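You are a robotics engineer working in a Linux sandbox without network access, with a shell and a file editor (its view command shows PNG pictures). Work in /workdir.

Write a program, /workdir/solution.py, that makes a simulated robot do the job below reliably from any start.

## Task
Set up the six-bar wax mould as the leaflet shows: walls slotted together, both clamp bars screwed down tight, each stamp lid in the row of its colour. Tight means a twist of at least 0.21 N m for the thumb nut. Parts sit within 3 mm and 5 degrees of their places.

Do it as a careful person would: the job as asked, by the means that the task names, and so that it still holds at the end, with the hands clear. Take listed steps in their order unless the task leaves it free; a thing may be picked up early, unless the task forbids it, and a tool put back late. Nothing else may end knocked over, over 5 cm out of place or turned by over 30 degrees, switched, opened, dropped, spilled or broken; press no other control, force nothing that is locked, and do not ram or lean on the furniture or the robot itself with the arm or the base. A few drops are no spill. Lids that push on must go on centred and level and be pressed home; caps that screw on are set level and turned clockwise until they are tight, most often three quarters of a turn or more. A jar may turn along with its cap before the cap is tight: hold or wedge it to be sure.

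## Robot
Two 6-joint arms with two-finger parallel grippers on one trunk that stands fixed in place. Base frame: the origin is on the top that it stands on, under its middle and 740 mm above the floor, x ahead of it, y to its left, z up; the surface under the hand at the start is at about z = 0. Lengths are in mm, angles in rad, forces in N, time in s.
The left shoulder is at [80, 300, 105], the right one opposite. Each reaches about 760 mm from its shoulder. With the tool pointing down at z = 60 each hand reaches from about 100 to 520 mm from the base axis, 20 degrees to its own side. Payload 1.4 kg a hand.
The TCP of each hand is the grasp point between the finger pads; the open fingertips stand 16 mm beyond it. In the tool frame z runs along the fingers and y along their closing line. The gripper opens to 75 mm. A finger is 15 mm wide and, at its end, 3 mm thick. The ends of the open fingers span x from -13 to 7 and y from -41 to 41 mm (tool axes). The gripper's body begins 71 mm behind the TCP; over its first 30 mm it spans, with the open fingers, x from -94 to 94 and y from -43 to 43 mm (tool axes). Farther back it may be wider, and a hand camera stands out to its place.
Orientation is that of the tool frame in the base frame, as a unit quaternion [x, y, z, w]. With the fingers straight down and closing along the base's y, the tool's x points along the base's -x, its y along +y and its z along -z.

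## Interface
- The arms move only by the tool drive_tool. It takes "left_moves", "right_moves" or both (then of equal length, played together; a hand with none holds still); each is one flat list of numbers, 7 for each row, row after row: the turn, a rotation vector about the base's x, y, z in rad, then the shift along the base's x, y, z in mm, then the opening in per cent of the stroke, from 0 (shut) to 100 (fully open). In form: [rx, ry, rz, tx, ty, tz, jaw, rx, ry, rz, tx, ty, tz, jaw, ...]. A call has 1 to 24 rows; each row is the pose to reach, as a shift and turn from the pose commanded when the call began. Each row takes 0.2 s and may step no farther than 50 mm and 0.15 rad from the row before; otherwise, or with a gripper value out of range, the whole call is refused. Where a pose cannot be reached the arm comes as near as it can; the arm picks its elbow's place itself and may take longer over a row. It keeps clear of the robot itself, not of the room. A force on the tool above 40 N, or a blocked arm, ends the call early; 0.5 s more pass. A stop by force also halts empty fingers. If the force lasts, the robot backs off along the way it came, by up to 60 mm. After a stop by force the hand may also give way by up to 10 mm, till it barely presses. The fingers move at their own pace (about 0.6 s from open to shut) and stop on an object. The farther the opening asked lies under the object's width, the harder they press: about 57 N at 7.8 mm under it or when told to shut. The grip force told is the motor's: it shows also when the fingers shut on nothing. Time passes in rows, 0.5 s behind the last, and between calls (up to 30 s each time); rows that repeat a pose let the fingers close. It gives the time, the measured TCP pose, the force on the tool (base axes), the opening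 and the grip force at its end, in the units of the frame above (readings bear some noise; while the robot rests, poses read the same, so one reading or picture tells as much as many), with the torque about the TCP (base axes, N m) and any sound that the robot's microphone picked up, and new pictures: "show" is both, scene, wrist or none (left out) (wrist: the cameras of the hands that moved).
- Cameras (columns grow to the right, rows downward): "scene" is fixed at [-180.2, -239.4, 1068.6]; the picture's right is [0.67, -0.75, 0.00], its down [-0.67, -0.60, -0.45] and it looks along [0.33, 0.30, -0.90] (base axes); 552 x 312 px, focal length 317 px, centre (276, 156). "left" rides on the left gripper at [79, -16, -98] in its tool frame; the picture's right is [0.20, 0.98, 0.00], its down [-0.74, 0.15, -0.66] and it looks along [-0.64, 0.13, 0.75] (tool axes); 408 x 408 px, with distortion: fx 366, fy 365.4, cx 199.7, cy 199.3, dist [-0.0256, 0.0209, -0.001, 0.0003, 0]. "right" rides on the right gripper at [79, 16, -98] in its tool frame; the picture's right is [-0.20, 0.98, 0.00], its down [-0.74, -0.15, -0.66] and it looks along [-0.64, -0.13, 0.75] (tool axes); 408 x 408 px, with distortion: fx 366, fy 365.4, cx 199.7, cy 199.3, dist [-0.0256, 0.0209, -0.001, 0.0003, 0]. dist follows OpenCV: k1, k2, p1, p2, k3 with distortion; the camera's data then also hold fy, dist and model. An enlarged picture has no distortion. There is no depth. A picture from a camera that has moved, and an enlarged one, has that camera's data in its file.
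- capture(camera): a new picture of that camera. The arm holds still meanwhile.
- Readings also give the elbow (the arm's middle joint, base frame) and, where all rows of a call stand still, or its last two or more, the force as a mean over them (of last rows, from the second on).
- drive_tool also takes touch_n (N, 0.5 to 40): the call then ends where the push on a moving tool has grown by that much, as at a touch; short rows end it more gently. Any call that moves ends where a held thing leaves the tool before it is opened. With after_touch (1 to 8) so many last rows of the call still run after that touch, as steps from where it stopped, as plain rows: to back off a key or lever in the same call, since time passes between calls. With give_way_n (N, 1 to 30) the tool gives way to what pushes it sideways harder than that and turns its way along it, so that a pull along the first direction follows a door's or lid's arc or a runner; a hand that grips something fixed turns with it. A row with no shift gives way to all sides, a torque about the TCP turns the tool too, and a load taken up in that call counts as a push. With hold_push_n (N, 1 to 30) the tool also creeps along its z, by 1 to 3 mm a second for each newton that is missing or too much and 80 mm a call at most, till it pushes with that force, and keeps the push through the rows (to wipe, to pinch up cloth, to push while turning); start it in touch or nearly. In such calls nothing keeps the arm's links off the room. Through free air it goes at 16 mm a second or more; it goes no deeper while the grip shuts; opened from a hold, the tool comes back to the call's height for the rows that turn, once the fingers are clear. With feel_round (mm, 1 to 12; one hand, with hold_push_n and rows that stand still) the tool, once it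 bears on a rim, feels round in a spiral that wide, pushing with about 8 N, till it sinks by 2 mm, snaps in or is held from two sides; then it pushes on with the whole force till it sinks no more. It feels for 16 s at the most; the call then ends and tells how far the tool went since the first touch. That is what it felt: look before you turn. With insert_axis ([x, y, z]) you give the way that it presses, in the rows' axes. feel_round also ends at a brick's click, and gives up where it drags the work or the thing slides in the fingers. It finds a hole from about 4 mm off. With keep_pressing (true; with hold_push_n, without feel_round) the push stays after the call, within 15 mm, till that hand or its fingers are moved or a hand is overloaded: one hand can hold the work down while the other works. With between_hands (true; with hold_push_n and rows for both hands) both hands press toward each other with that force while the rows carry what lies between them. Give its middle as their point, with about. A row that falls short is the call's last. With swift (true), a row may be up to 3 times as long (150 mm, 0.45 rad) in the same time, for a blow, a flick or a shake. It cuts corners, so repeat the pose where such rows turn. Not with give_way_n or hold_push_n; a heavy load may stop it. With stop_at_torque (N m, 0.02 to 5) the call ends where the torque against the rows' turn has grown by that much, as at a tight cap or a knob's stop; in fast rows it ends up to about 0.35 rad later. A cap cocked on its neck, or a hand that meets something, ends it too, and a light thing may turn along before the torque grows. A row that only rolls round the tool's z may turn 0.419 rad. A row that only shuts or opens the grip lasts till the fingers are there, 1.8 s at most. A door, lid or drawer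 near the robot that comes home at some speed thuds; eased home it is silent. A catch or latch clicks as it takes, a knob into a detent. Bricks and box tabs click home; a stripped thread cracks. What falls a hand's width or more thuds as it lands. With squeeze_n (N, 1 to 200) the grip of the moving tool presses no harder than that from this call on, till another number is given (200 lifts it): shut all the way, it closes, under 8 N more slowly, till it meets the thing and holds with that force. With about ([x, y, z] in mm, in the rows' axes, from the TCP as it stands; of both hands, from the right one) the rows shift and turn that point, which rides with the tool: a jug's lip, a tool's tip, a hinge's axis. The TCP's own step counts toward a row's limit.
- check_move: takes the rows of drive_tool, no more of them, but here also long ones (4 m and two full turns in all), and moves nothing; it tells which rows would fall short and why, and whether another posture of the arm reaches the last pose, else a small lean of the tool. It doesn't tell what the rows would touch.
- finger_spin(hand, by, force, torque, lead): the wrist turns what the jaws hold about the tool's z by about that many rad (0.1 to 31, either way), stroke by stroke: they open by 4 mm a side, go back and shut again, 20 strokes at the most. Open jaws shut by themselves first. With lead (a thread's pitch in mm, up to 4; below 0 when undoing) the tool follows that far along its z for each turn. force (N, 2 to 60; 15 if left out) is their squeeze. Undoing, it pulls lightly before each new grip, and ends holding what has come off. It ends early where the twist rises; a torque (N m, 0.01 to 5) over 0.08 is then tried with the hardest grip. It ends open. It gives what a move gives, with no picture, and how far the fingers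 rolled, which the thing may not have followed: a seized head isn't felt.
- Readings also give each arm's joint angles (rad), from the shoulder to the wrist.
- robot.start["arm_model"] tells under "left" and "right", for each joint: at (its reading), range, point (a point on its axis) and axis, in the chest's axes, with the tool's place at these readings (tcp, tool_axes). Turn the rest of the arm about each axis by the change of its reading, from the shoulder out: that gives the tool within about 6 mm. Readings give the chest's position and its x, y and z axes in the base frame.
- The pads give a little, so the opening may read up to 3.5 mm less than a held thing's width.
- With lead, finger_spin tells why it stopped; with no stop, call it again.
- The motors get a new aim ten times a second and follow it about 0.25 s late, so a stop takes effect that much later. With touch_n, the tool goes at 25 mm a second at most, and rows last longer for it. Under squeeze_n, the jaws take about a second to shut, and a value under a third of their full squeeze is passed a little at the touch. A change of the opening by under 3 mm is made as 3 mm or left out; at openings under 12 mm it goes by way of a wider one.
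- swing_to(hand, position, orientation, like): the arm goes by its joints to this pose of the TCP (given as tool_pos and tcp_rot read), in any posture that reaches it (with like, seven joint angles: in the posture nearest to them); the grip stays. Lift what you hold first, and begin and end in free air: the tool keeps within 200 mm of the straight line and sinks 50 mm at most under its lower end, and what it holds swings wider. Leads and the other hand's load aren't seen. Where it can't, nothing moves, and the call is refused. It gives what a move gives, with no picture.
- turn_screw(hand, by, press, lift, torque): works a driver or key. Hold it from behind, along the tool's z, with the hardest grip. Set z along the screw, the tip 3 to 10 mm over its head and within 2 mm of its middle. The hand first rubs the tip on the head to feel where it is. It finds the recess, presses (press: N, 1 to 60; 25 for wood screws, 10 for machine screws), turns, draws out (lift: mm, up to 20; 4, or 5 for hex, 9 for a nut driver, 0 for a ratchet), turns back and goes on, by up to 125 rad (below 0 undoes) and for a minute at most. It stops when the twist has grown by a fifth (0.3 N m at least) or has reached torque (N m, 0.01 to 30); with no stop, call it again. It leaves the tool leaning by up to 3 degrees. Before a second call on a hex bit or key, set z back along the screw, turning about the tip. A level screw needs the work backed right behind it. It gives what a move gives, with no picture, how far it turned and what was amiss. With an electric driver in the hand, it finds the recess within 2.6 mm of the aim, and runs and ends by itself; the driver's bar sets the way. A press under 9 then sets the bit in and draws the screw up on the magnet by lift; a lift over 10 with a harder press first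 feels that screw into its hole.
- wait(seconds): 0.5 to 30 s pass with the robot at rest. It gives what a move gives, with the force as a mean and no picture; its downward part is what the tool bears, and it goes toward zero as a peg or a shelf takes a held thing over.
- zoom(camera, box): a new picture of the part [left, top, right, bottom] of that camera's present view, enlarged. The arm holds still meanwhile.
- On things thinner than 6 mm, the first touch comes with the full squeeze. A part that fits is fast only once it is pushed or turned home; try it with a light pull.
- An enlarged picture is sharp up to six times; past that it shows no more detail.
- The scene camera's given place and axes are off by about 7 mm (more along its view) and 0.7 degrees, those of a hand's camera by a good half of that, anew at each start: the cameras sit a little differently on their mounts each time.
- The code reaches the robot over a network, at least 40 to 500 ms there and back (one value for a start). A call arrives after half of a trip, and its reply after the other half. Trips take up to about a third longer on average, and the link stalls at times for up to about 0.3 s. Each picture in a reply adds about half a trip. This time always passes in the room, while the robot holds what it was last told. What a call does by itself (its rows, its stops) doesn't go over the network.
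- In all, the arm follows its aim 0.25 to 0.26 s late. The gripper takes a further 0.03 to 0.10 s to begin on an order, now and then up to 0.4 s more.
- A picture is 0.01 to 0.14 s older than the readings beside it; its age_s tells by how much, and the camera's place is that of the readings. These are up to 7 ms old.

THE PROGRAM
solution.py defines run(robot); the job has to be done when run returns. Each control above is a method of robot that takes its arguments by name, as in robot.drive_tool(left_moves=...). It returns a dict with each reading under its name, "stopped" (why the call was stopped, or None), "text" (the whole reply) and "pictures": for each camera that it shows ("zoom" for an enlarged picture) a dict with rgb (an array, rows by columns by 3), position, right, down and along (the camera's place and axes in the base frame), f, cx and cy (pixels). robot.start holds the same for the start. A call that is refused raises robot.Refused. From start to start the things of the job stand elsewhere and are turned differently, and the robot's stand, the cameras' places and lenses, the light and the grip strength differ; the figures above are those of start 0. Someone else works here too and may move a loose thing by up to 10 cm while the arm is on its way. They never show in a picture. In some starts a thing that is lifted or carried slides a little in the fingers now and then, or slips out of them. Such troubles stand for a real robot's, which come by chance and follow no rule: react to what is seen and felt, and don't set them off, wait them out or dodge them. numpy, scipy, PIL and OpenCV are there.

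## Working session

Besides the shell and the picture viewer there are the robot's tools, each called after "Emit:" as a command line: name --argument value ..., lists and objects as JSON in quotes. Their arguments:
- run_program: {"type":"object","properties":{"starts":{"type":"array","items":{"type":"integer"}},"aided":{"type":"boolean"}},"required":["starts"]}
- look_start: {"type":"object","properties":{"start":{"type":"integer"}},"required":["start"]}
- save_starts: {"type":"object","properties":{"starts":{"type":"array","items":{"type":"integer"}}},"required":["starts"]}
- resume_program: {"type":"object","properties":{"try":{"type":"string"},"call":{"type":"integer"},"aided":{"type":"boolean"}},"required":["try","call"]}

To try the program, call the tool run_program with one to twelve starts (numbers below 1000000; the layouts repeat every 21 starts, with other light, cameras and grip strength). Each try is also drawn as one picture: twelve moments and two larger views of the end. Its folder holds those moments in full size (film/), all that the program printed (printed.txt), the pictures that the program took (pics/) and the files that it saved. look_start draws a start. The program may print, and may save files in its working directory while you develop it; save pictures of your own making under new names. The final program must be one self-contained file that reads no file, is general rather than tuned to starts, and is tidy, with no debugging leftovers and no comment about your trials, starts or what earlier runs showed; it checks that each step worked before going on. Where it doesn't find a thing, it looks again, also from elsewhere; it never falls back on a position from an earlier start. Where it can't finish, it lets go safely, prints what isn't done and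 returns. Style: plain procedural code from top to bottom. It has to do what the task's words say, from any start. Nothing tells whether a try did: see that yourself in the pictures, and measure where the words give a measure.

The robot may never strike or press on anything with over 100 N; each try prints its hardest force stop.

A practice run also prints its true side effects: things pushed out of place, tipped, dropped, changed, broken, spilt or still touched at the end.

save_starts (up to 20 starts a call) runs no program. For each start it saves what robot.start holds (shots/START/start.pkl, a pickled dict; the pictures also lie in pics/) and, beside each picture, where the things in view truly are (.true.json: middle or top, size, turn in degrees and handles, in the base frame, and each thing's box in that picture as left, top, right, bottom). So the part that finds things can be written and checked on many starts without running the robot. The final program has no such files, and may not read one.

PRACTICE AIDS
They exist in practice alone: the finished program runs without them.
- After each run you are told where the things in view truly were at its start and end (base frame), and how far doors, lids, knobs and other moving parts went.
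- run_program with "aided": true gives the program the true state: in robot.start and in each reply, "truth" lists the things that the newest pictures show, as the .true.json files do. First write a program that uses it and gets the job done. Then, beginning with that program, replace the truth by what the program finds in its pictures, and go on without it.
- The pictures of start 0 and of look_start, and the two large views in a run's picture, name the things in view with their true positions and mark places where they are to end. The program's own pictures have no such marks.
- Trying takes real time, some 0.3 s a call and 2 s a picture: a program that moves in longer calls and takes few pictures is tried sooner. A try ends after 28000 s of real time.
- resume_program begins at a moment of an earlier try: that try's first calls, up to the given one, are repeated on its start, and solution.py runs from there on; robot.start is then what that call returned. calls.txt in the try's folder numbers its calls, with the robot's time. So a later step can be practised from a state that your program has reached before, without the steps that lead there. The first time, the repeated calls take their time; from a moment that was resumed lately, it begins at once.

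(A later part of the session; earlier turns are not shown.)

```bash
cd /workdir && ls src && wc -l src/*.py && cat src/i_survey.py
```

```text
a_geom.py
b_fit.py
c_models.py
d_kin.py
e_room.py
f_move.py
g_sight.py
h_spot.py
i_survey.py
j_plan.py
k_pick.py
l_place.py
m_main.py
   77 src/a_geom.py
  178 src/b_fit.py
  177 src/c_models.py
   69 src/d_kin.py
  142 src/e_room.py
  242 src/f_move.py
  102 src/g_sight.py
  144 src/h_spot.py
  213 src/i_survey.py
  196 src/j_plan.py
  196 src/k_pick.py
  214 src/l_place.py
  141 src/m_main.py
 2091 total


# ---------------------------------------------------------------- taking stock of the bench

# How well the edges and the colours must agree for a sighting to count.
SURE = {"long wall": (0.8, 0.3), "short wall": (0.8, 0.45), "bar": (0.85, 0.5), "nut": (0.72, 0.72), "lid": (0.8, 0.5),
        "flat long wall": (0.8, 0.5), "flat short wall": (0.8, 0.5),
        "upturned nut": (0.72, 0.72), "rolled nut": (0.7, 0.6)}
RACK_FLOOR, RACK_TOP = 4.0, 11.0


def furnish(job, leaflets):
    poses = [(kind, job["plate"]) for kind in ("plate", "rack", "room")] + [("leaflet", T @ LEANING) for T in leaflets]
    job["fixtures"] = [{"kind": kind, "T": T} for kind, T in poses]


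def fixtures(job, *kinds):
    return [fixture for fixture in job["fixtures"] if fixture["kind"] in kinds]


def fence(job):
    """Stands in for the leaflet till that is found."""
    return [flat(job["plate"][0, 3] + 130, y) for y in (-400, 0, 400)]


def suppose(job, plate):
    """Starts afresh from this place of the plate."""
    believe(job, np.pad([*plate[:2, 3], yaw_of(plate)], (0, len(ERROR_SCATTER) - 3)), ERROR_SCATTER)
    furnish(job, fence(job))


def learn_arm(job, arm):
    """Looks at the plate from three sides. Returns the views that showed it."""
    views = (view_of(job, arm, carry(job["plate"], (x, y, 0))) for x, y in ((0, 0), (-30, 50), (20, -80)))
    return [view for view in views if view is not None and sight_mould(job, view) is not None]


def find_plate(job):
    """Looks over the bench till a view shows the plate. Returns close views of it."""
    for x, y in ((350, 130), (350, -100), (350, 330), (250, 0), (450, 100), (350, -330)):
        arm = job["arms"][0 if y >= 0 else 1]
        suppose(job, flat(300, 0))
        view = view_of(job, arm, (x, y, 0), (520, 450, 380))
        for guess, _ in [] if view is None else list(candidates(view, "plate", LOOKS["plate"][0], []))[:2]:
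            suppose(job, guess)
            views = [] if sight_mould(job, hang(view)) is None else learn_arm(job, arm)
            if len(views) >= 2:
                return views + learn_arm(job, other_arm(job, arm))
    return []


def shown(view, cells, margin):
    """Which cells of the bench the view shows well, with this much around them."""
    screens = [(block(*np.outer(half, (-1, 1))), T) for T, half in TRUNK]
    ray = view["T"][:3, 3] - cells
    seen = (np.linalg.norm(ray, axis=1) < 620) & (ray[:, 2] > 0.6 * np.linalg.norm(ray, axis=1))
    for step in oblong(margin, margin):
        seen &= in_sight(view, cells + [*step, 0], screens)
    return seen


def tour(job, views=(), near=None, margin=25, distance=380):
    """Yields new views till these and `views` have shown all of the bench within reach; `near` comes first."""
    cells = carry(job["plate"], corners_of(np.arange(-470, 340, 40), np.arange(-680, 681, 40), (10,)))
    free = distances(cells, TRUNK + boxes_of(fixtures(job, "plate"))) > margin
    cells = cells[free & (np.min([np.linalg.norm(cells - foot(hand), axis=1) for hand in HANDS], axis=0) < 740)]
    for view in views:
        cells = cells[~shown(view, cells, margin)]
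    target = np.array([300.0, -1.0, 0.0]) if near is None else near
    while len(cells):
        apart = np.linalg.norm(cells[:, None] - cells, axis=2)
        worth = (apart < 130).sum(1) - np.linalg.norm(cells - (target if near is None else near), axis=1) / 12
        worth += 100 * ((cells[:, 1] >= 0) == (target[1] >= 0)) * (near is None)
        index = np.argmax(worth)
        target = cells[index]
        view = view_of(job, job["arms"][0 if target[1] >= 0 else 1], target, (distance, *VIEW_DISTANCES))
        done = apart[index] < 60
        if view is not None:
            sight_mould(job, view)
            done |= shown(view, cells, margin)
            yield view
        cells = cells[~done]


def lacking(job):
    """The kinds and colours of which not all parts have a known place."""
    have = [(part_of(thing["kind"]), thing["colours"]) for thing in job["things"]]
    return [(kind, colours) for kind, count in STOCK.items() for colours in LOOKS[kind]
            if have.count((kind, colours)) < count // len(LOOKS[kind])]


def forget(job, things):
    job["things"] = [thing for thing in job["things"] if not any(thing is other for other in things)]


def suits(view, thing, T, known=()):
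    """How well the view's colours suit the thing at T."""
    field = field_of(view, thing["colours"], known)
    return match(view, field, PATTERNS[thing["kind"]], np.array([[*T[:3, 3], yaw_of(T)]]))[0]


def level_of(job, kind, T):
    """The height of what a part at T stands on: the bench, the rack or the floor of a slot in it."""
    if distances(T[None, :3, 3] * [1, 1, 0], boxes_of(fixtures(job, "rack")))[0] > 0:
        return 0.0
    return RACK_FLOOR if kind in WALLS else RACK_TOP


def sightings(job, view, kind, colours):
    """The parts of this kind that the view shows for sure, each with a measure of how well."""
    known, (least_met, least_suit) = job["things"] + fixtures(job, "plate", "leaflet"), SURE[kind]
    height = RACK_FLOOR / 2 if kind in WALLS else RACK_TOP / 2 if part_of(kind) in WALLS else 0.0
    for guess, _ in candidates(view, kind, colours, known, height, 0.85 * least_suit):
        for yaw in range(0, SYMMETRY[kind], 180):
            found = fit_part([view], kind, guess @ flat(0, 0, 0, yaw * DEG))
            level = level_of(job, kind, found["T"])
            thing = {"kind": kind, "colours": colours, "T": levelled(found["T"], level), "level": level, "set": False}
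            suit = suits(view, thing, found["T"], known)
            note_sighting(kind, found, suit)
            on_bench = abs((inverse(job["plate"]) @ found["T"])[1, 3]) < 620
            sure = suit > least_suit and found["met"] > least_met - min(suit - least_suit, 0.18)
            if on_bench and sure and found["loose"] < 1.7:
                yield found["met"] + suit - found["loose"] / 4, thing


def ends_agree(job, views, thing):
    """By how much all views suit a long wall better where it was seen than one notch farther along."""
    places = np.array([[*carry(thing["T"], (x, 0, 0)), yaw_of(thing["T"])] for x in (0, -90, 90)])
    fields = (field_of(view, thing["colours"], fixtures(job, "plate", "leaflet")) for view in views)
    suit = sum(np.maximum(match(view, field, PATTERNS[thing["kind"]], places), 0) for view, field in zip(views, fields))
    return suit[0] - suit[1:].max()


def take_stock(job, views, fallen=False):
    """Adds the lacking parts that the views show to the known ones. Returns these."""
    wanted = [(kind, colours) for part, colours in lacking(job) for kind in SURE
              if kind == part or (fallen and part_of(kind) == part)]
    seen = [sighting for view in views for sought in wanted for sighting in sightings(job, hang(view), *sought)]
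    ends = [ends_agree(job, views, thing) if part_of(thing["kind"]) == "long wall" else 0.5 for _, thing in seen]
    seen = [(merit + min(end, 0.5), thing) for (merit, thing), end in zip(seen, ends) if end > 0.03]
    count = len(job["things"])
    for _, thing in sorted(seen, key=lambda sighting: -sighting[0]):
        core = carry(thing["T"], part_points(thing["kind"]) * [0.8, 0.2, 0.5])
        if (part_of(thing["kind"]), thing["colours"]) in lacking(job):
            if distances(core, boxes_of(job["things"] + fixtures(job, "plate", "leaflet"))).min() > 6:
                job["things"].append(thing)
    return job["things"][count:]


def check_nut(job, arm, nut):
    """Looks closely from the side how a nut lies, and forgets it if it isn't there."""
    way = nut["T"][:3, 3] - foot(arm["hand"])
    view = view_of(job, arm, nut["T"][:3, 3], (170, 210, 260), np.arctan2(way[1], way[0]))
    if view is not None:
        fits = {kind: fit_part([view], kind, nut["T"], 5) for kind in ("nut", "upturned nut", nut["kind"])}
        note_("way up", [(kind, round(found["met"], 2)) for kind, found in fits.items()])
        nut["kind"] = max(fits, key=lambda kind: fits[kind]["met"])
        if fits[nut["kind"]]["met"] < 0.65 or suits(view, nut, fits[nut["kind"]]["T"]) < 0.3:
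            forget(job, [nut])


def search(job, near=None, distance=380):
    """Looks over the bench, or only round the spot `near`, till no part is lacking."""
    views = tour(job, near=near, margin=40, distance=distance)
    if near is not None:
        arms = sorted(job["arms"], key=lambda arm: np.linalg.norm(tool_of(arm)[:3, 3] - near))
        views = islice(chain(filter(None, (view_of(job, arm, near, (330, 380, 280, 450)) for arm in arms)), views), 6)
    for view in views if lacking(job) else ():
        for thing in take_stock(job, [view], fallen=True):
            if part_of(thing["kind"]) == "nut":
                check_nut(job, view["arm"], thing)
            note_("found", thing["kind"], thing["T"][:3, 3], yaw_of(thing["T"]) / DEG)
        if not lacking(job):
            break


def find_leaflet(job, views):
    """Finds the card that leans behind the plate, so that the arms keep clear of it."""
    fields = [(view, field_of(hang(view), LOOKS["leaflet"][0], fixtures(job, "plate"))) for view in views]
    places = np.random.default_rng(0).uniform([110, -300, 0, -0.2], [300, 300, 0, 0.2], (1500, 4))
    place, score = climb(lambda tried: sum(match(view, field, PATTERNS["leaflet"], tried) for view, field in fields),
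                         places + [*job["plate"][:3, 3], 0], [15, 40, 0, 0.05])
    if score > 0.4:
        furnish(job, [flat(*place)])


def read_labels(job, views):
    """The colours of the lids that the labels ask for, row by row."""
    votes = np.zeros((len(ROWS), len(LOOKS["lid"])))
    for view, (row, y), (column, colours) in product(views, enumerate(ROWS), enumerate(LOOKS["lid"])):
        points = carry(job["plate"], frame_points(5, 30, PLATE_TOP) + [LABEL_X, y, 0])
        pixels = np.rint(project(view, points[in_sight(view, points, [])])).astype(int)
        votes[row, column] += np.isin(NAMES[colours_of(view)[pixels[:, 1], pixels[:, 0]]], colours).sum()
    return [LOOKS["lid"][column] for column in linear_sum_assignment(-votes)[1]]


def survey(job):
    """Finds the plate, the leaflet and the parts. False without the plate."""
    for arm in job["arms"]:
        if not find_mount(job, arm):
            park(job, arm)
            find_mount(job, arm)
    views = find_plate(job)
    if not views:
        return False
    views += list(tour(job, views))
    furnish(job, fence(job))
    find_leaflet(job, views)
    take_stock(job, views)
    job["rows"] = read_labels(job, views)
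    note_views(job, views)
    search(job)
    return True
```

```bash
cd /workdir && cat src/m_main.py && cat src/e_room.py
```

```text
# ---------------------------------------------------------------- the job

def seated(job, arm, thing, goal):
    """Looks from the side whether the part is in its place. False if two views show it askew, None if unclear."""
    kind, model, misses = thing["kind"], MODELS[thing["kind"]], 0
    for distance in (240, 190, 300):
        place = job["plate"] @ goal
        view = view_of(job, arm, carry(place, (0, 0, 10)), (distance, 270, 340), yaw_of(place) + 90 * DEG)
        mould = None if view is None else sight_mould(job, view, [(model, place)])
        if mould is not None:
            seat, others = mould @ goal, [(job["mould"], mould)]
            home = fit([view], model, seat, doubt(seat, seat, [1, 0.7, 0.5], [2, 0.2, 0.4]), others)
            askew = fit([view], model, raised(seat, 3), doubt(seat, seat, [1, 0.7, 2], [2, 0.8, 0.4]), others)
            found = home if home["met"] > askew["met"] - 0.06 else askew
            miss = carry(inverse(mould) @ found["T"], part_points(kind)) - carry(goal, part_points(kind))
            note_("seen %.2f %.2f" % (home["met"], askew["met"]), found["count"], miss.mean(0), "top %.1f" % miss[:, 2].max())
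            if found["met"] > 0.6 and miss[:, 2].max() < 3 and np.linalg.norm(miss.mean(0)[:2]) < 3:
                return True
            if found["met"] > 0.6:
                thing["T"] = levelled(job["plate"] @ inverse(mould) @ found["T"], goal[2, 3] + 5)
                misses += 1
            if misses == 2:
                return False
    return None


def put_in(job, arm, end):
    """Brings the held part to its place in the mould and checks it. None if it was lost or had to be put aside."""
    thing, goal = arm["held"], inverse(job["plate"]) @ end
    kind = thing["kind"]
    for _ in range(3):
        if not bring(job, arm, end):
            break
        if PUT[kind](job, arm, goal):
            back_off(job, arm, WIDTHS[kind] + (12 if kind == "nut" else 8))
            thing["level"] = None
            return kind == "nut" or seated(job, arm, thing, goal) is not False
        glide(job, arm, above(arm, tool_of(arm), 60), 10)
    put_aside(job, arm)
    return None


def choices(job, kind, colours):
    """Groups of parts that may fill a place: one that lies askew in it, else the upright ones, then each fallen one."""
    loose = [thing for thing in job["things"] if not thing["set"]]
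    things = [thing for thing in loose if (part_of(thing["kind"]), thing["colours"]) == (kind, colours)]
    upright = [thing for thing in things if thing["kind"] == kind]
    askew = [thing for thing in upright if thing["level"] is None]
    fallen = [[thing] for thing in things if thing["kind"] in FALLEN]
    return [askew] if askew else [group for group in [upright] + fallen if group]


def plan(job, kind, colours, goal):
    """The next move toward filling this place. Where there is none, the parts are looked for anew from elsewhere."""
    distances = [380, 310, 430]
    while True:
        groups = choices(job, kind, colours)
        move = next(filter(None, (next_move(job, things, goal) for things in groups)), None)
        if move is not None or not distances:
            return move
        forget(job, sum(groups, []))
        search(job, distance=distances.pop(0))


def make_move(job, move):
    """True if the part is in its place, False if it stands elsewhere, None if it has to be looked for."""
    arm, thing = move["arm"], move["thing"]
    thing["T"] = move["start"]
    outcome = pick(job, arm, thing, move["grasp"])
    if not outcome:
        arm["failed"] += [move["start"] @ move["grasp"]] * (outcome is False)
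        return outcome
    if move["relay"]:
        return False if set_down(job, arm, [move["end"]]) else None
    if thing["kind"] in FALLEN:
        if part_of(thing["kind"]) in WALLS:
            hand_over(job, arm)
        else:
            set_down(job, arm, [move["end"]])
        return None
    if thing["kind"] == "nut" and abs(move["grasp"][2, 1]) > 0.01:
        return False if put_aside(job, arm) else None
    return put_in(job, arm, move["end"])


def fill(job, kind, colours, goal):
    """Gets a part of this kind and colour into this place of the mould. False if that can't be done."""
    for _ in range(20):
        move = plan(job, kind, colours, goal)
        if move is None:
            return False
        note_move(job, move, goal)
        thing, outcome = move["thing"], make_move(job, move)
        note_outcome(job, move, outcome)
        if outcome is None and kind != "nut" and np.linalg.norm(gap(thing["T"], job["plate"] @ goal)[:2]) < 25:
            thing["level"] = None
            outcome = seated(job, move["arm"], thing, goal)
        if outcome:
            thing["T"], thing["set"] = job["plate"] @ goal, True
            job["mould"] = join([job["mould"], placed(MODELS[kind], goal)])
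            return True
        if outcome is None:
            forget(job, [thing])
            search(job, thing["T"][:3, 3] * [1, 1, 0])
    return False


def places(job):
    """The leaflet's steps: kind, colours and pose in the plate's frame of each part."""
    across = 90 * DEG
    walls = [("long wall", flat(x, 0, GROOVE_FLOOR, across)) for x in GROOVES[::-1]]
    walls += [("short wall", flat(0, y, PLATE_TOP)) for y in NOTCHES]
    clamps = [(kind, flat(x, 0, z, across)) for kind, z in (("bar", BAR_SEAT), ("nut", NUT_SEAT)) for x in STUDS[::-1]]
    rows = list(zip(ROWS, job["rows"]))
    lids = [("lid", colours, flat(x, y, LID_SEAT, across)) for x in (31.5, -31.5) for y, colours in rows]
    return [(kind, LOOKS[kind][0], goal) for kind, goal in walls + clamps] + lids


def build(job):
    """Does the leaflet's steps in their order, as far as it can."""
    for step in places(job) if survey(job) else ():
        if not fill(job, *step):
            break


def run(robot):
    job = {"robot": robot, "arms": [new_arm(robot, hand) for hand in HANDS], "mould": MODELS["plate"], "things": []}
    suppose(job, flat(300, 0))
    try:
        build(job)
    except robot.Refused as refusal:
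        print("The robot refused a call:", refusal)
    for arm in job["arms"]:
        if arm["held"] is not None:
            put_aside(job, arm)
        park(job, arm)
    done = [thing["kind"] for thing in job["things"] if thing["set"]]
    left = [f"{count - done.count(kind)} x {kind}" for kind, count in STOCK.items() if done.count(kind) < count]
    print("Not in place: " + ", ".join(left) if left else "The mould is set up.")


# ---------------------------------------------------------------- shapes, for keeping clear

FINGER_Z = np.array([-58.0, -30.0, -12.4, 16.0])
FINGER_FAR, FINGER_NEAR = np.array([-67.0, -44.0, -29.5, -7.0]), np.array([11.0, 8.0, 7.2, 6.3])
FINGER_BACK = np.array([28.0, 14.0, 7.3, 2.9])


def finger_outline():
    """What the hand's camera shows of the fully open fingers."""
    line = np.array([(-50.4, 39.4, -38), (-7.3, 37.5, 14.6), (5.7, 37.5, 15.9), (6.35, 40.3, 15.9),
                     (7.15, 44.8, -12.35), (7.9, 51.4, -30)])
    return join([edge(a, b, -UP, -UP) for side in (line, line * [1, -1, 1]) for a, b in zip(side, side[1:])])


def finger_points(opening, heights, grown=0.0, apart=100.0):
    points = []
    for z in heights:
        far, near, back = (np.interp(z, FINGER_Z, side) for side in (FINGER_FAR, FINGER_NEAR, FINGER_BACK))
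        for x in np.linspace(far - grown, near + grown, 2 + int((near - far) / apart)):
            points += [(x, opening / 2 - grown, z), (x, opening / 2 + back + grown, z)]
    return np.array(points)


@cache
def hand_screen(opening):
    """What the hand hides from its own camera."""
    pieces = [solid(finger_points(opening, heights, 1.2) * [1, side, 1])
              for side in (1, -1) for heights in ((17.2, -12.4), (-12, -30), (-29.6, -58))]
    return join(pieces + [block((-94, 14), (-60, 60), (-110, -57))])


@cache
def hand_points(opening):
    carriage = corners_of((-84, -45, 10), (opening / 2, opening / 2 + 26), (-57, -76))
    finger = np.vstack([finger_points(opening, (16, 10, 4, -3, -12, -21, -30, -44), apart=7), carriage])
    body = corners_of((-94, -60, -25, 8), (-46, 0, 46), (-71, -100))
    camera = [(x, y, z) for x, z in ((92, -85), (105, -102), (82, -122), (45, -115)) for y in (-30, 0, 30)]
    return np.vstack([finger, finger * [1, -1, 1], body, camera])


def box(T, xs, ys, zs):
    low, high = np.array([xs, ys, zs], float).T
    return T @ pose((low + high) / 2), (high - low) / 2


def rod(start, end, radius):
    way = np.subtract(end, start)
    turn = Rotation.align_vectors([way], [UP])[0].as_rotvec()
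    return box(pose(start, turn), (-radius, radius), (-radius, radius), (-radius / 2, np.linalg.norm(way) + radius / 2))


BOXES = {
    "plate": [((-109.5, 109.5), (-164.7, 164.7), (0, PLATE_TOP)),
              *(((x - 4, x + 4), (-4, 4), (0, STUD_TOP)) for x in STUDS)],
    "rack": [((-186, 138), (188, 446), (0, 9))],
    "leaflet": [((0, 130), (-208, 208), (0, 306))],
    "room": [((400, 900), (-2000, 2000), (0, 2000)), ((-2000, 2000), (740, 1200), (0, 2000))],
    "long wall": [((-151, 151), (-4, 4), (0, 34))],
    "short wall": [((-89, 89), (-4, 4), (0, 22)), ((-67.4, 67.4), (-4, 4), (0, 28))],
    "bar": [((-147, 147), (-10, 10), (0, 12))],
    "nut": [((-12, 12), (-12, 12), (0, 17))],
    "lid": [((-43.5, 43.5), (-30, 30), (0, 10)), ((-9, 9), (-9, 9), (0, 32))],
    "flat long wall": [((-151, 151), (-17, 17), (0, 8))],
    "flat short wall": [((-89, 89), (-14, 14), (0, 8))],
    "upturned nut": [((-12, 12), (-12, 12), (0, 11)), ((-7, 7), (-7, 7), (0, 17))],
    "rolled nut": [((-5.4, 5.4), (-12, 12), (0, 27)), ((-11.6, 0), (-7, 7), (6, 21))],
}
BENCH = box(np.eye(4), (-2000, 2000), (-2000, 2000), (-500, 0))
TRUNK = [box(np.eye(4), (-48, 42), (-45, 45), (0, 85)), rod((0, 0, 85), (-158, 0, 548), 28)]
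TRUNK += [box(pose(foot(hand)), (-42, 42), (-side, side), (-105, top))
          for hand in HANDS for side, top in ((44, 55), (65, -55), (85, -75), (102, -95))]


@cache
def part_points(kind):
    sides = [[np.linspace(a, b, 2 + int((b - a) / 25)) for a, b in size] for size in BOXES[kind]]
    return np.vstack([corners_of(*side) for side in sides])


def distances(points, boxes):
    """From each point to the nearest box; below zero inside."""
    frames, halves = np.array([T for T, _ in boxes]), np.array([half for _, half in boxes])
    beyond = np.abs((points - frames[:, None, :3, 3]) @ frames[:, :3, :3]) - halves[:, None]
    return (np.linalg.norm(np.maximum(beyond, 0), axis=2) + np.minimum(beyond.max(2), 0)).min(0)


def body_of(arm, q):
    """Where the arm's joints and its tool truly are at the joint readings q."""
    bends, tool = links(arm["hand"], q + arm["error"][:6])
    return carry(arm["base"], bends), arm["base"] @ tool @ arm["tip"]


def other_arm(job, arm):
    return job["arms"][1 - HANDS.index(arm["hand"])]


def parked(arm):
    return TUCKED + [1.1 * SIDE[arm["hand"]], 0, 0, 0, 0, 0]


def boxes_of(things):
    return [box(thing["T"], *size) for thing in things for size in BOXES[thing["kind"]]]


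def arm_boxes(arm, q):
    """The arm's three links and its hand."""
    bends, tool = body_of(arm, q)
    return [rod(a, b, 45) for a, b in zip(bends, bends[1:])] + [box(tool, (-94, 105), (-70, 70), (-170, 16))]


def robot_boxes(job, arm):
    """The trunk and the other arm, which is parked unless it holds something."""
    other = other_arm(job, arm)
    return TRUNK + arm_boxes(other, parked(other) if other["held"] is None else other["q"])


def clutter(job, arm, leave_out=None):
    things = [thing for thing in job["things"] if thing is not leave_out and thing is not arm["held"]]
    return [BENCH] + boxes_of(things + job["fixtures"])


def obstacles(job, arm):
    return clutter(job, arm) + robot_boxes(job, arm)


def gaps_at(arm, q, boxes, opening=75, load=None):
    """Three gaps: from the boxes to the hand with its load (tool frame) and to the arm, and from hand to upper arm."""
    bends, tool = body_of(arm, q)
    points = hand_points(round(opening))
    points = carry(tool, points if load is None else np.vstack([points, load]))
    spine = np.vstack([np.linspace(bends[1], bends[2], 7), np.linspace(bends[3], carry(tool, (-OFFSET, 0, -110)), 3)])
    upper = bends[1] - bends[0]
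    along = np.clip((points - bends[0]) @ upper / UPPER_ARM ** 2, 0, 1)
    own = np.linalg.norm(points - bends[0] - np.outer(along, upper), axis=1).min() - 55
    gaps = distances(np.vstack([points, spine]), boxes)
    return np.array([gaps[:len(points)].min(), gaps[len(points):].min() - 45, own])


def room_at(arm, q, boxes, opening=75, load=None):
    return gaps_at(arm, q, boxes, opening, load).min()
```

```bash
cd /workdir && ls -d runs/067* && cat tmp/t90.py && head -c 5000 runs/067_start270/log.txt
```

```text
runs/067_start141
runs/067_start144
runs/067_start223
runs/067_start234
runs/067_start238
runs/067_start248
runs/067_start252
runs/067_start270
runs/067_start281
runs/067_start287
runs/067_start294
runs/067_start298
import sys; sys.path.insert(0,'/workdir/dev')
from lib import *
import lib
run=sys.argv[1]; P=np.array([float(sys.argv[2]),float(sys.argv[3]),9.])
V=pickle.load(open(f'/workdir/runs/{run}/views.pkl','rb'))
ims=[]
for i,v in enumerate(V):
    u=project(v,P[None])[0]
    if (u>0).all() and (u<408).all():
        im=np.ascontiguousarray(v['rgb'][:,:,::-1]); cv2.circle(im,tuple(int(x) for x in u),22,(0,0,255),1); ims.append(label(im,'%d %s'%(i,v['arm']['hand'])))
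print(len(V),len(ims))
sheet(ims[:6],3)
180   survey views 56 lacking [('nut', ('brass', 'wood', 'light', 'orange'))] [('orange', 'red'), ('green',), ('blue',)]
190   sighting upturned nut [ 177. -409.    1.] yaw -24 met 0.16 suit 0.66 loose 1.9
190   sighting rolled nut [ 179. -406.    2.] yaw 77 met 0.33 suit 0.68 loose 1.9
190   sighting rolled nut [ 178. -409.    2.] yaw -106 met 0.37 suit 0.69 loose 1.9
202   sighting rolled nut [ 137. -422.   -1.] yaw -34 met 0.72 suit -0.12 loose 2.0
202   sighting rolled nut [ 131. -420.    1.] yaw 150 met 0.60 suit -0.14 loose 1.9
202   sighting rolled nut [ 123. -404.    0.] yaw -40 met 0.71 suit 0.49 loose 1.8
202   sighting rolled nut [ 145. -409.   -2.] yaw 145 met 0.64 suit -0.13 loose 1.5
202   sighting rolled nut [ 131. -444.    0.] yaw -49 met 0.56 suit 0.19 loose 1.9
202   sighting rolled nut [ 130. -440.   -1.] yaw 120 met 0.51 suit 0.03 loose 1.8
205   sighting upturned nut [ 547. -409.   -0.] yaw 54 met 0.44 suit 0.55 loose 1.0
205   sighting rolled nut [ 533. -408.   -1.] yaw -29 met 0.38 suit 0.39 loose 1.0
205   sighting rolled nut [ 534. -409.   -0.] yaw 172 met 0.49 suit 0.56 loose 1.0
205   sighting rolled nut [ 539. -459.    0.] yaw 47 met 0.57 suit -0.25 loose 1.6
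205   sighting rolled nut [ 547. -454.    0.] yaw -131 met 0.77 suit 0.32 loose 1.5
205   sighting rolled nut [ 565. -409.    1.] yaw -24 met 0.39 suit 0.36 loose 1.1
205   sighting rolled nut [ 562. -407.    0.] yaw 151 met 0.46 suit 0.38 loose 1.1
205   sighting rolled nut [ 571. -470.   -0.] yaw 52 met 0.78 suit 0.44 loose 3.2
205   sighting rolled nut [ 571. -472.    0.] yaw -128 met 0.76 suit 0.26 loose 1.8
208   sighting upturned nut [ 642. -409.    1.] yaw -16 met 0.47 suit 0.67 loose 1.3
208   sighting rolled nut [ 624. -402.   -1.] yaw 0 met 0.41 suit 0.01 loose 1.4
208   sighting rolled nut [ 629. -406.    1.] yaw 162 met 0.41 suit 0.18 loose 1.3
208   sighting rolled nut [ 636. -445.    1.] yaw 33 met 0.56 suit 0.45 loose 1.7
208   sighting rolled nut [ 620. -451.    1.] yaw -147 met 0.55 suit -0.23 loose 1.8
208   sighting rolled nut [ 787. -190.    3.] yaw -52 met 0.40 suit 0.04 loose 2.4
208   sighting rolled nut [ 780. -187.    1.] yaw 122 met 0.40 suit 0.31 loose 2.3
208   sighting rolled nut [ 742. -405.   -1.] yaw -6 met 0.34 suit 0.30 loose 2.2
208   sighting rolled nut [ 751. -397.    1.] yaw 163 met 0.40 suit 0.23 loose 1.8
208   sighting rolled nut [ 664. -402.    2.] yaw -5 met 0.78 suit 0.03 loose 1.5
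208   sighting rolled nut [ 654. -405.    0.] yaw 164 met 0.64 suit 0.39 loose 1.4
211   sighting rolled nut [716.  93.   2.] yaw 97 met 0.31 suit 0.27 loose 2.3
211   sighting rolled nut [707.  90.  -1.] yaw -81 met 0.44 suit 0.77 loose 2.3
214   sighting rolled nut [ 770. -105.    2.] yaw -9 met 0.28 suit 0.32 loose 2.5
214   sighting rolled nut [ 764. -104.   -1.] yaw -175 met 0.32 suit 0.17 loose 2.4
214   sighting rolled nut [ 771. -211.    1.] yaw -120 met 0.51 suit 0.22 loose 2.7
214   sighting rolled nut [ 780. -206.    4.] yaw 99 met 0.40 suit 0.18 loose 2.6
214   sighting rolled nut [ 779. -216.    2.] yaw -69 met 0.28 suit 0.13 loose 2.7
214   sighting rolled nut [ 765. -226.   -3.] yaw 136 met 0.24 suit 0.05 loose 2.7
214   sighting rolled nut [ 774. -145.   -1.] yaw -103 met 0.30 suit -0.27 loose 2.7
214   sighting rolled nut [ 782. -146.    2.] yaw 71 met 0.42 suit -0.08 loose 2.6
217   sighting rolled nut [ 770. -285.   -2.] yaw 1 met 0.43 suit -0.25 loose 2.1
217   sighting rolled nut [ 772. -282.   -2.] yaw 174 met 0.37 suit -0.23 loose 2.0
217   sighting rolled nut [784. -94.   1.] yaw 115 met 0.34 suit 0.37 loose 2.0
217   sighting rolled nut [782. -98.   0.] yaw -57 met 0.00 suit 0.59 loose 4.0
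217   sighting rolled nut [ 813. -307.   -1.] yaw 67 met 0.26 suit 0.06 loose 2.1
217   sighting rolled nut [ 818. -303.   -1.] yaw -141 met 0.27 suit 0.35 loose 2.2
217   sighting rolled nut [ 788. -232.    0.] yaw 81 met 0.61 suit 0.38 loose 1.7
217   sighting rolled nut [ 789. -233.    1.] yaw -90 met 0.43 suit 0.36 loose 1.7
217   sighting rolled nut [651. -95.  -0.] yaw -39 met 0.60 suit 0.15 loose 1.1
217   sighting rolled nut [ 668. -106.    0.] yaw 134 met 0.54 suit 0.04 loose 1.4
217   sighting rolled nut [687. -84.  -1.] yaw 136 met 0.56 suit -0.00 loose 1.3
217   sighting rolled nut [668. -64.  -1.] yaw -40 met 0.68 suit 0.00 loose 1.3
220   sighting upturned nut [ 675. -402.   -2.] yaw 92 met 0.31 suit 0.13 loose 1.8
220   sighting upturned nut [ 711. -536.   -1.] yaw -77 met 0.36 suit 0.32 loose 2.5
220   sighting rolled nut [ 682. -535.    1.] yaw -94 met 0.50 suit 0.57 loose 2.4
220   sighting rolled nut [ 677. -527.   -3.] yaw 101 met 0.47 suit -0.05 loose 2.4
220   sighting rolled nut [ 676. -401.    1.] yaw -31 met 0.43 suit 0.48 loose 1.8
220   sighting rolled nut [ 672. -401.    0.] yaw 174 met 0.33 suit 0.41 loose 2.1
220   sighting rolled nut [ 711. -529.   -2.] yaw -87 met 0.40 suit 0.59 loose 2.5
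220   sighting rolled nut [ 713. -535.    1.] yaw 87 met 0.54 suit 0.72 loo
```

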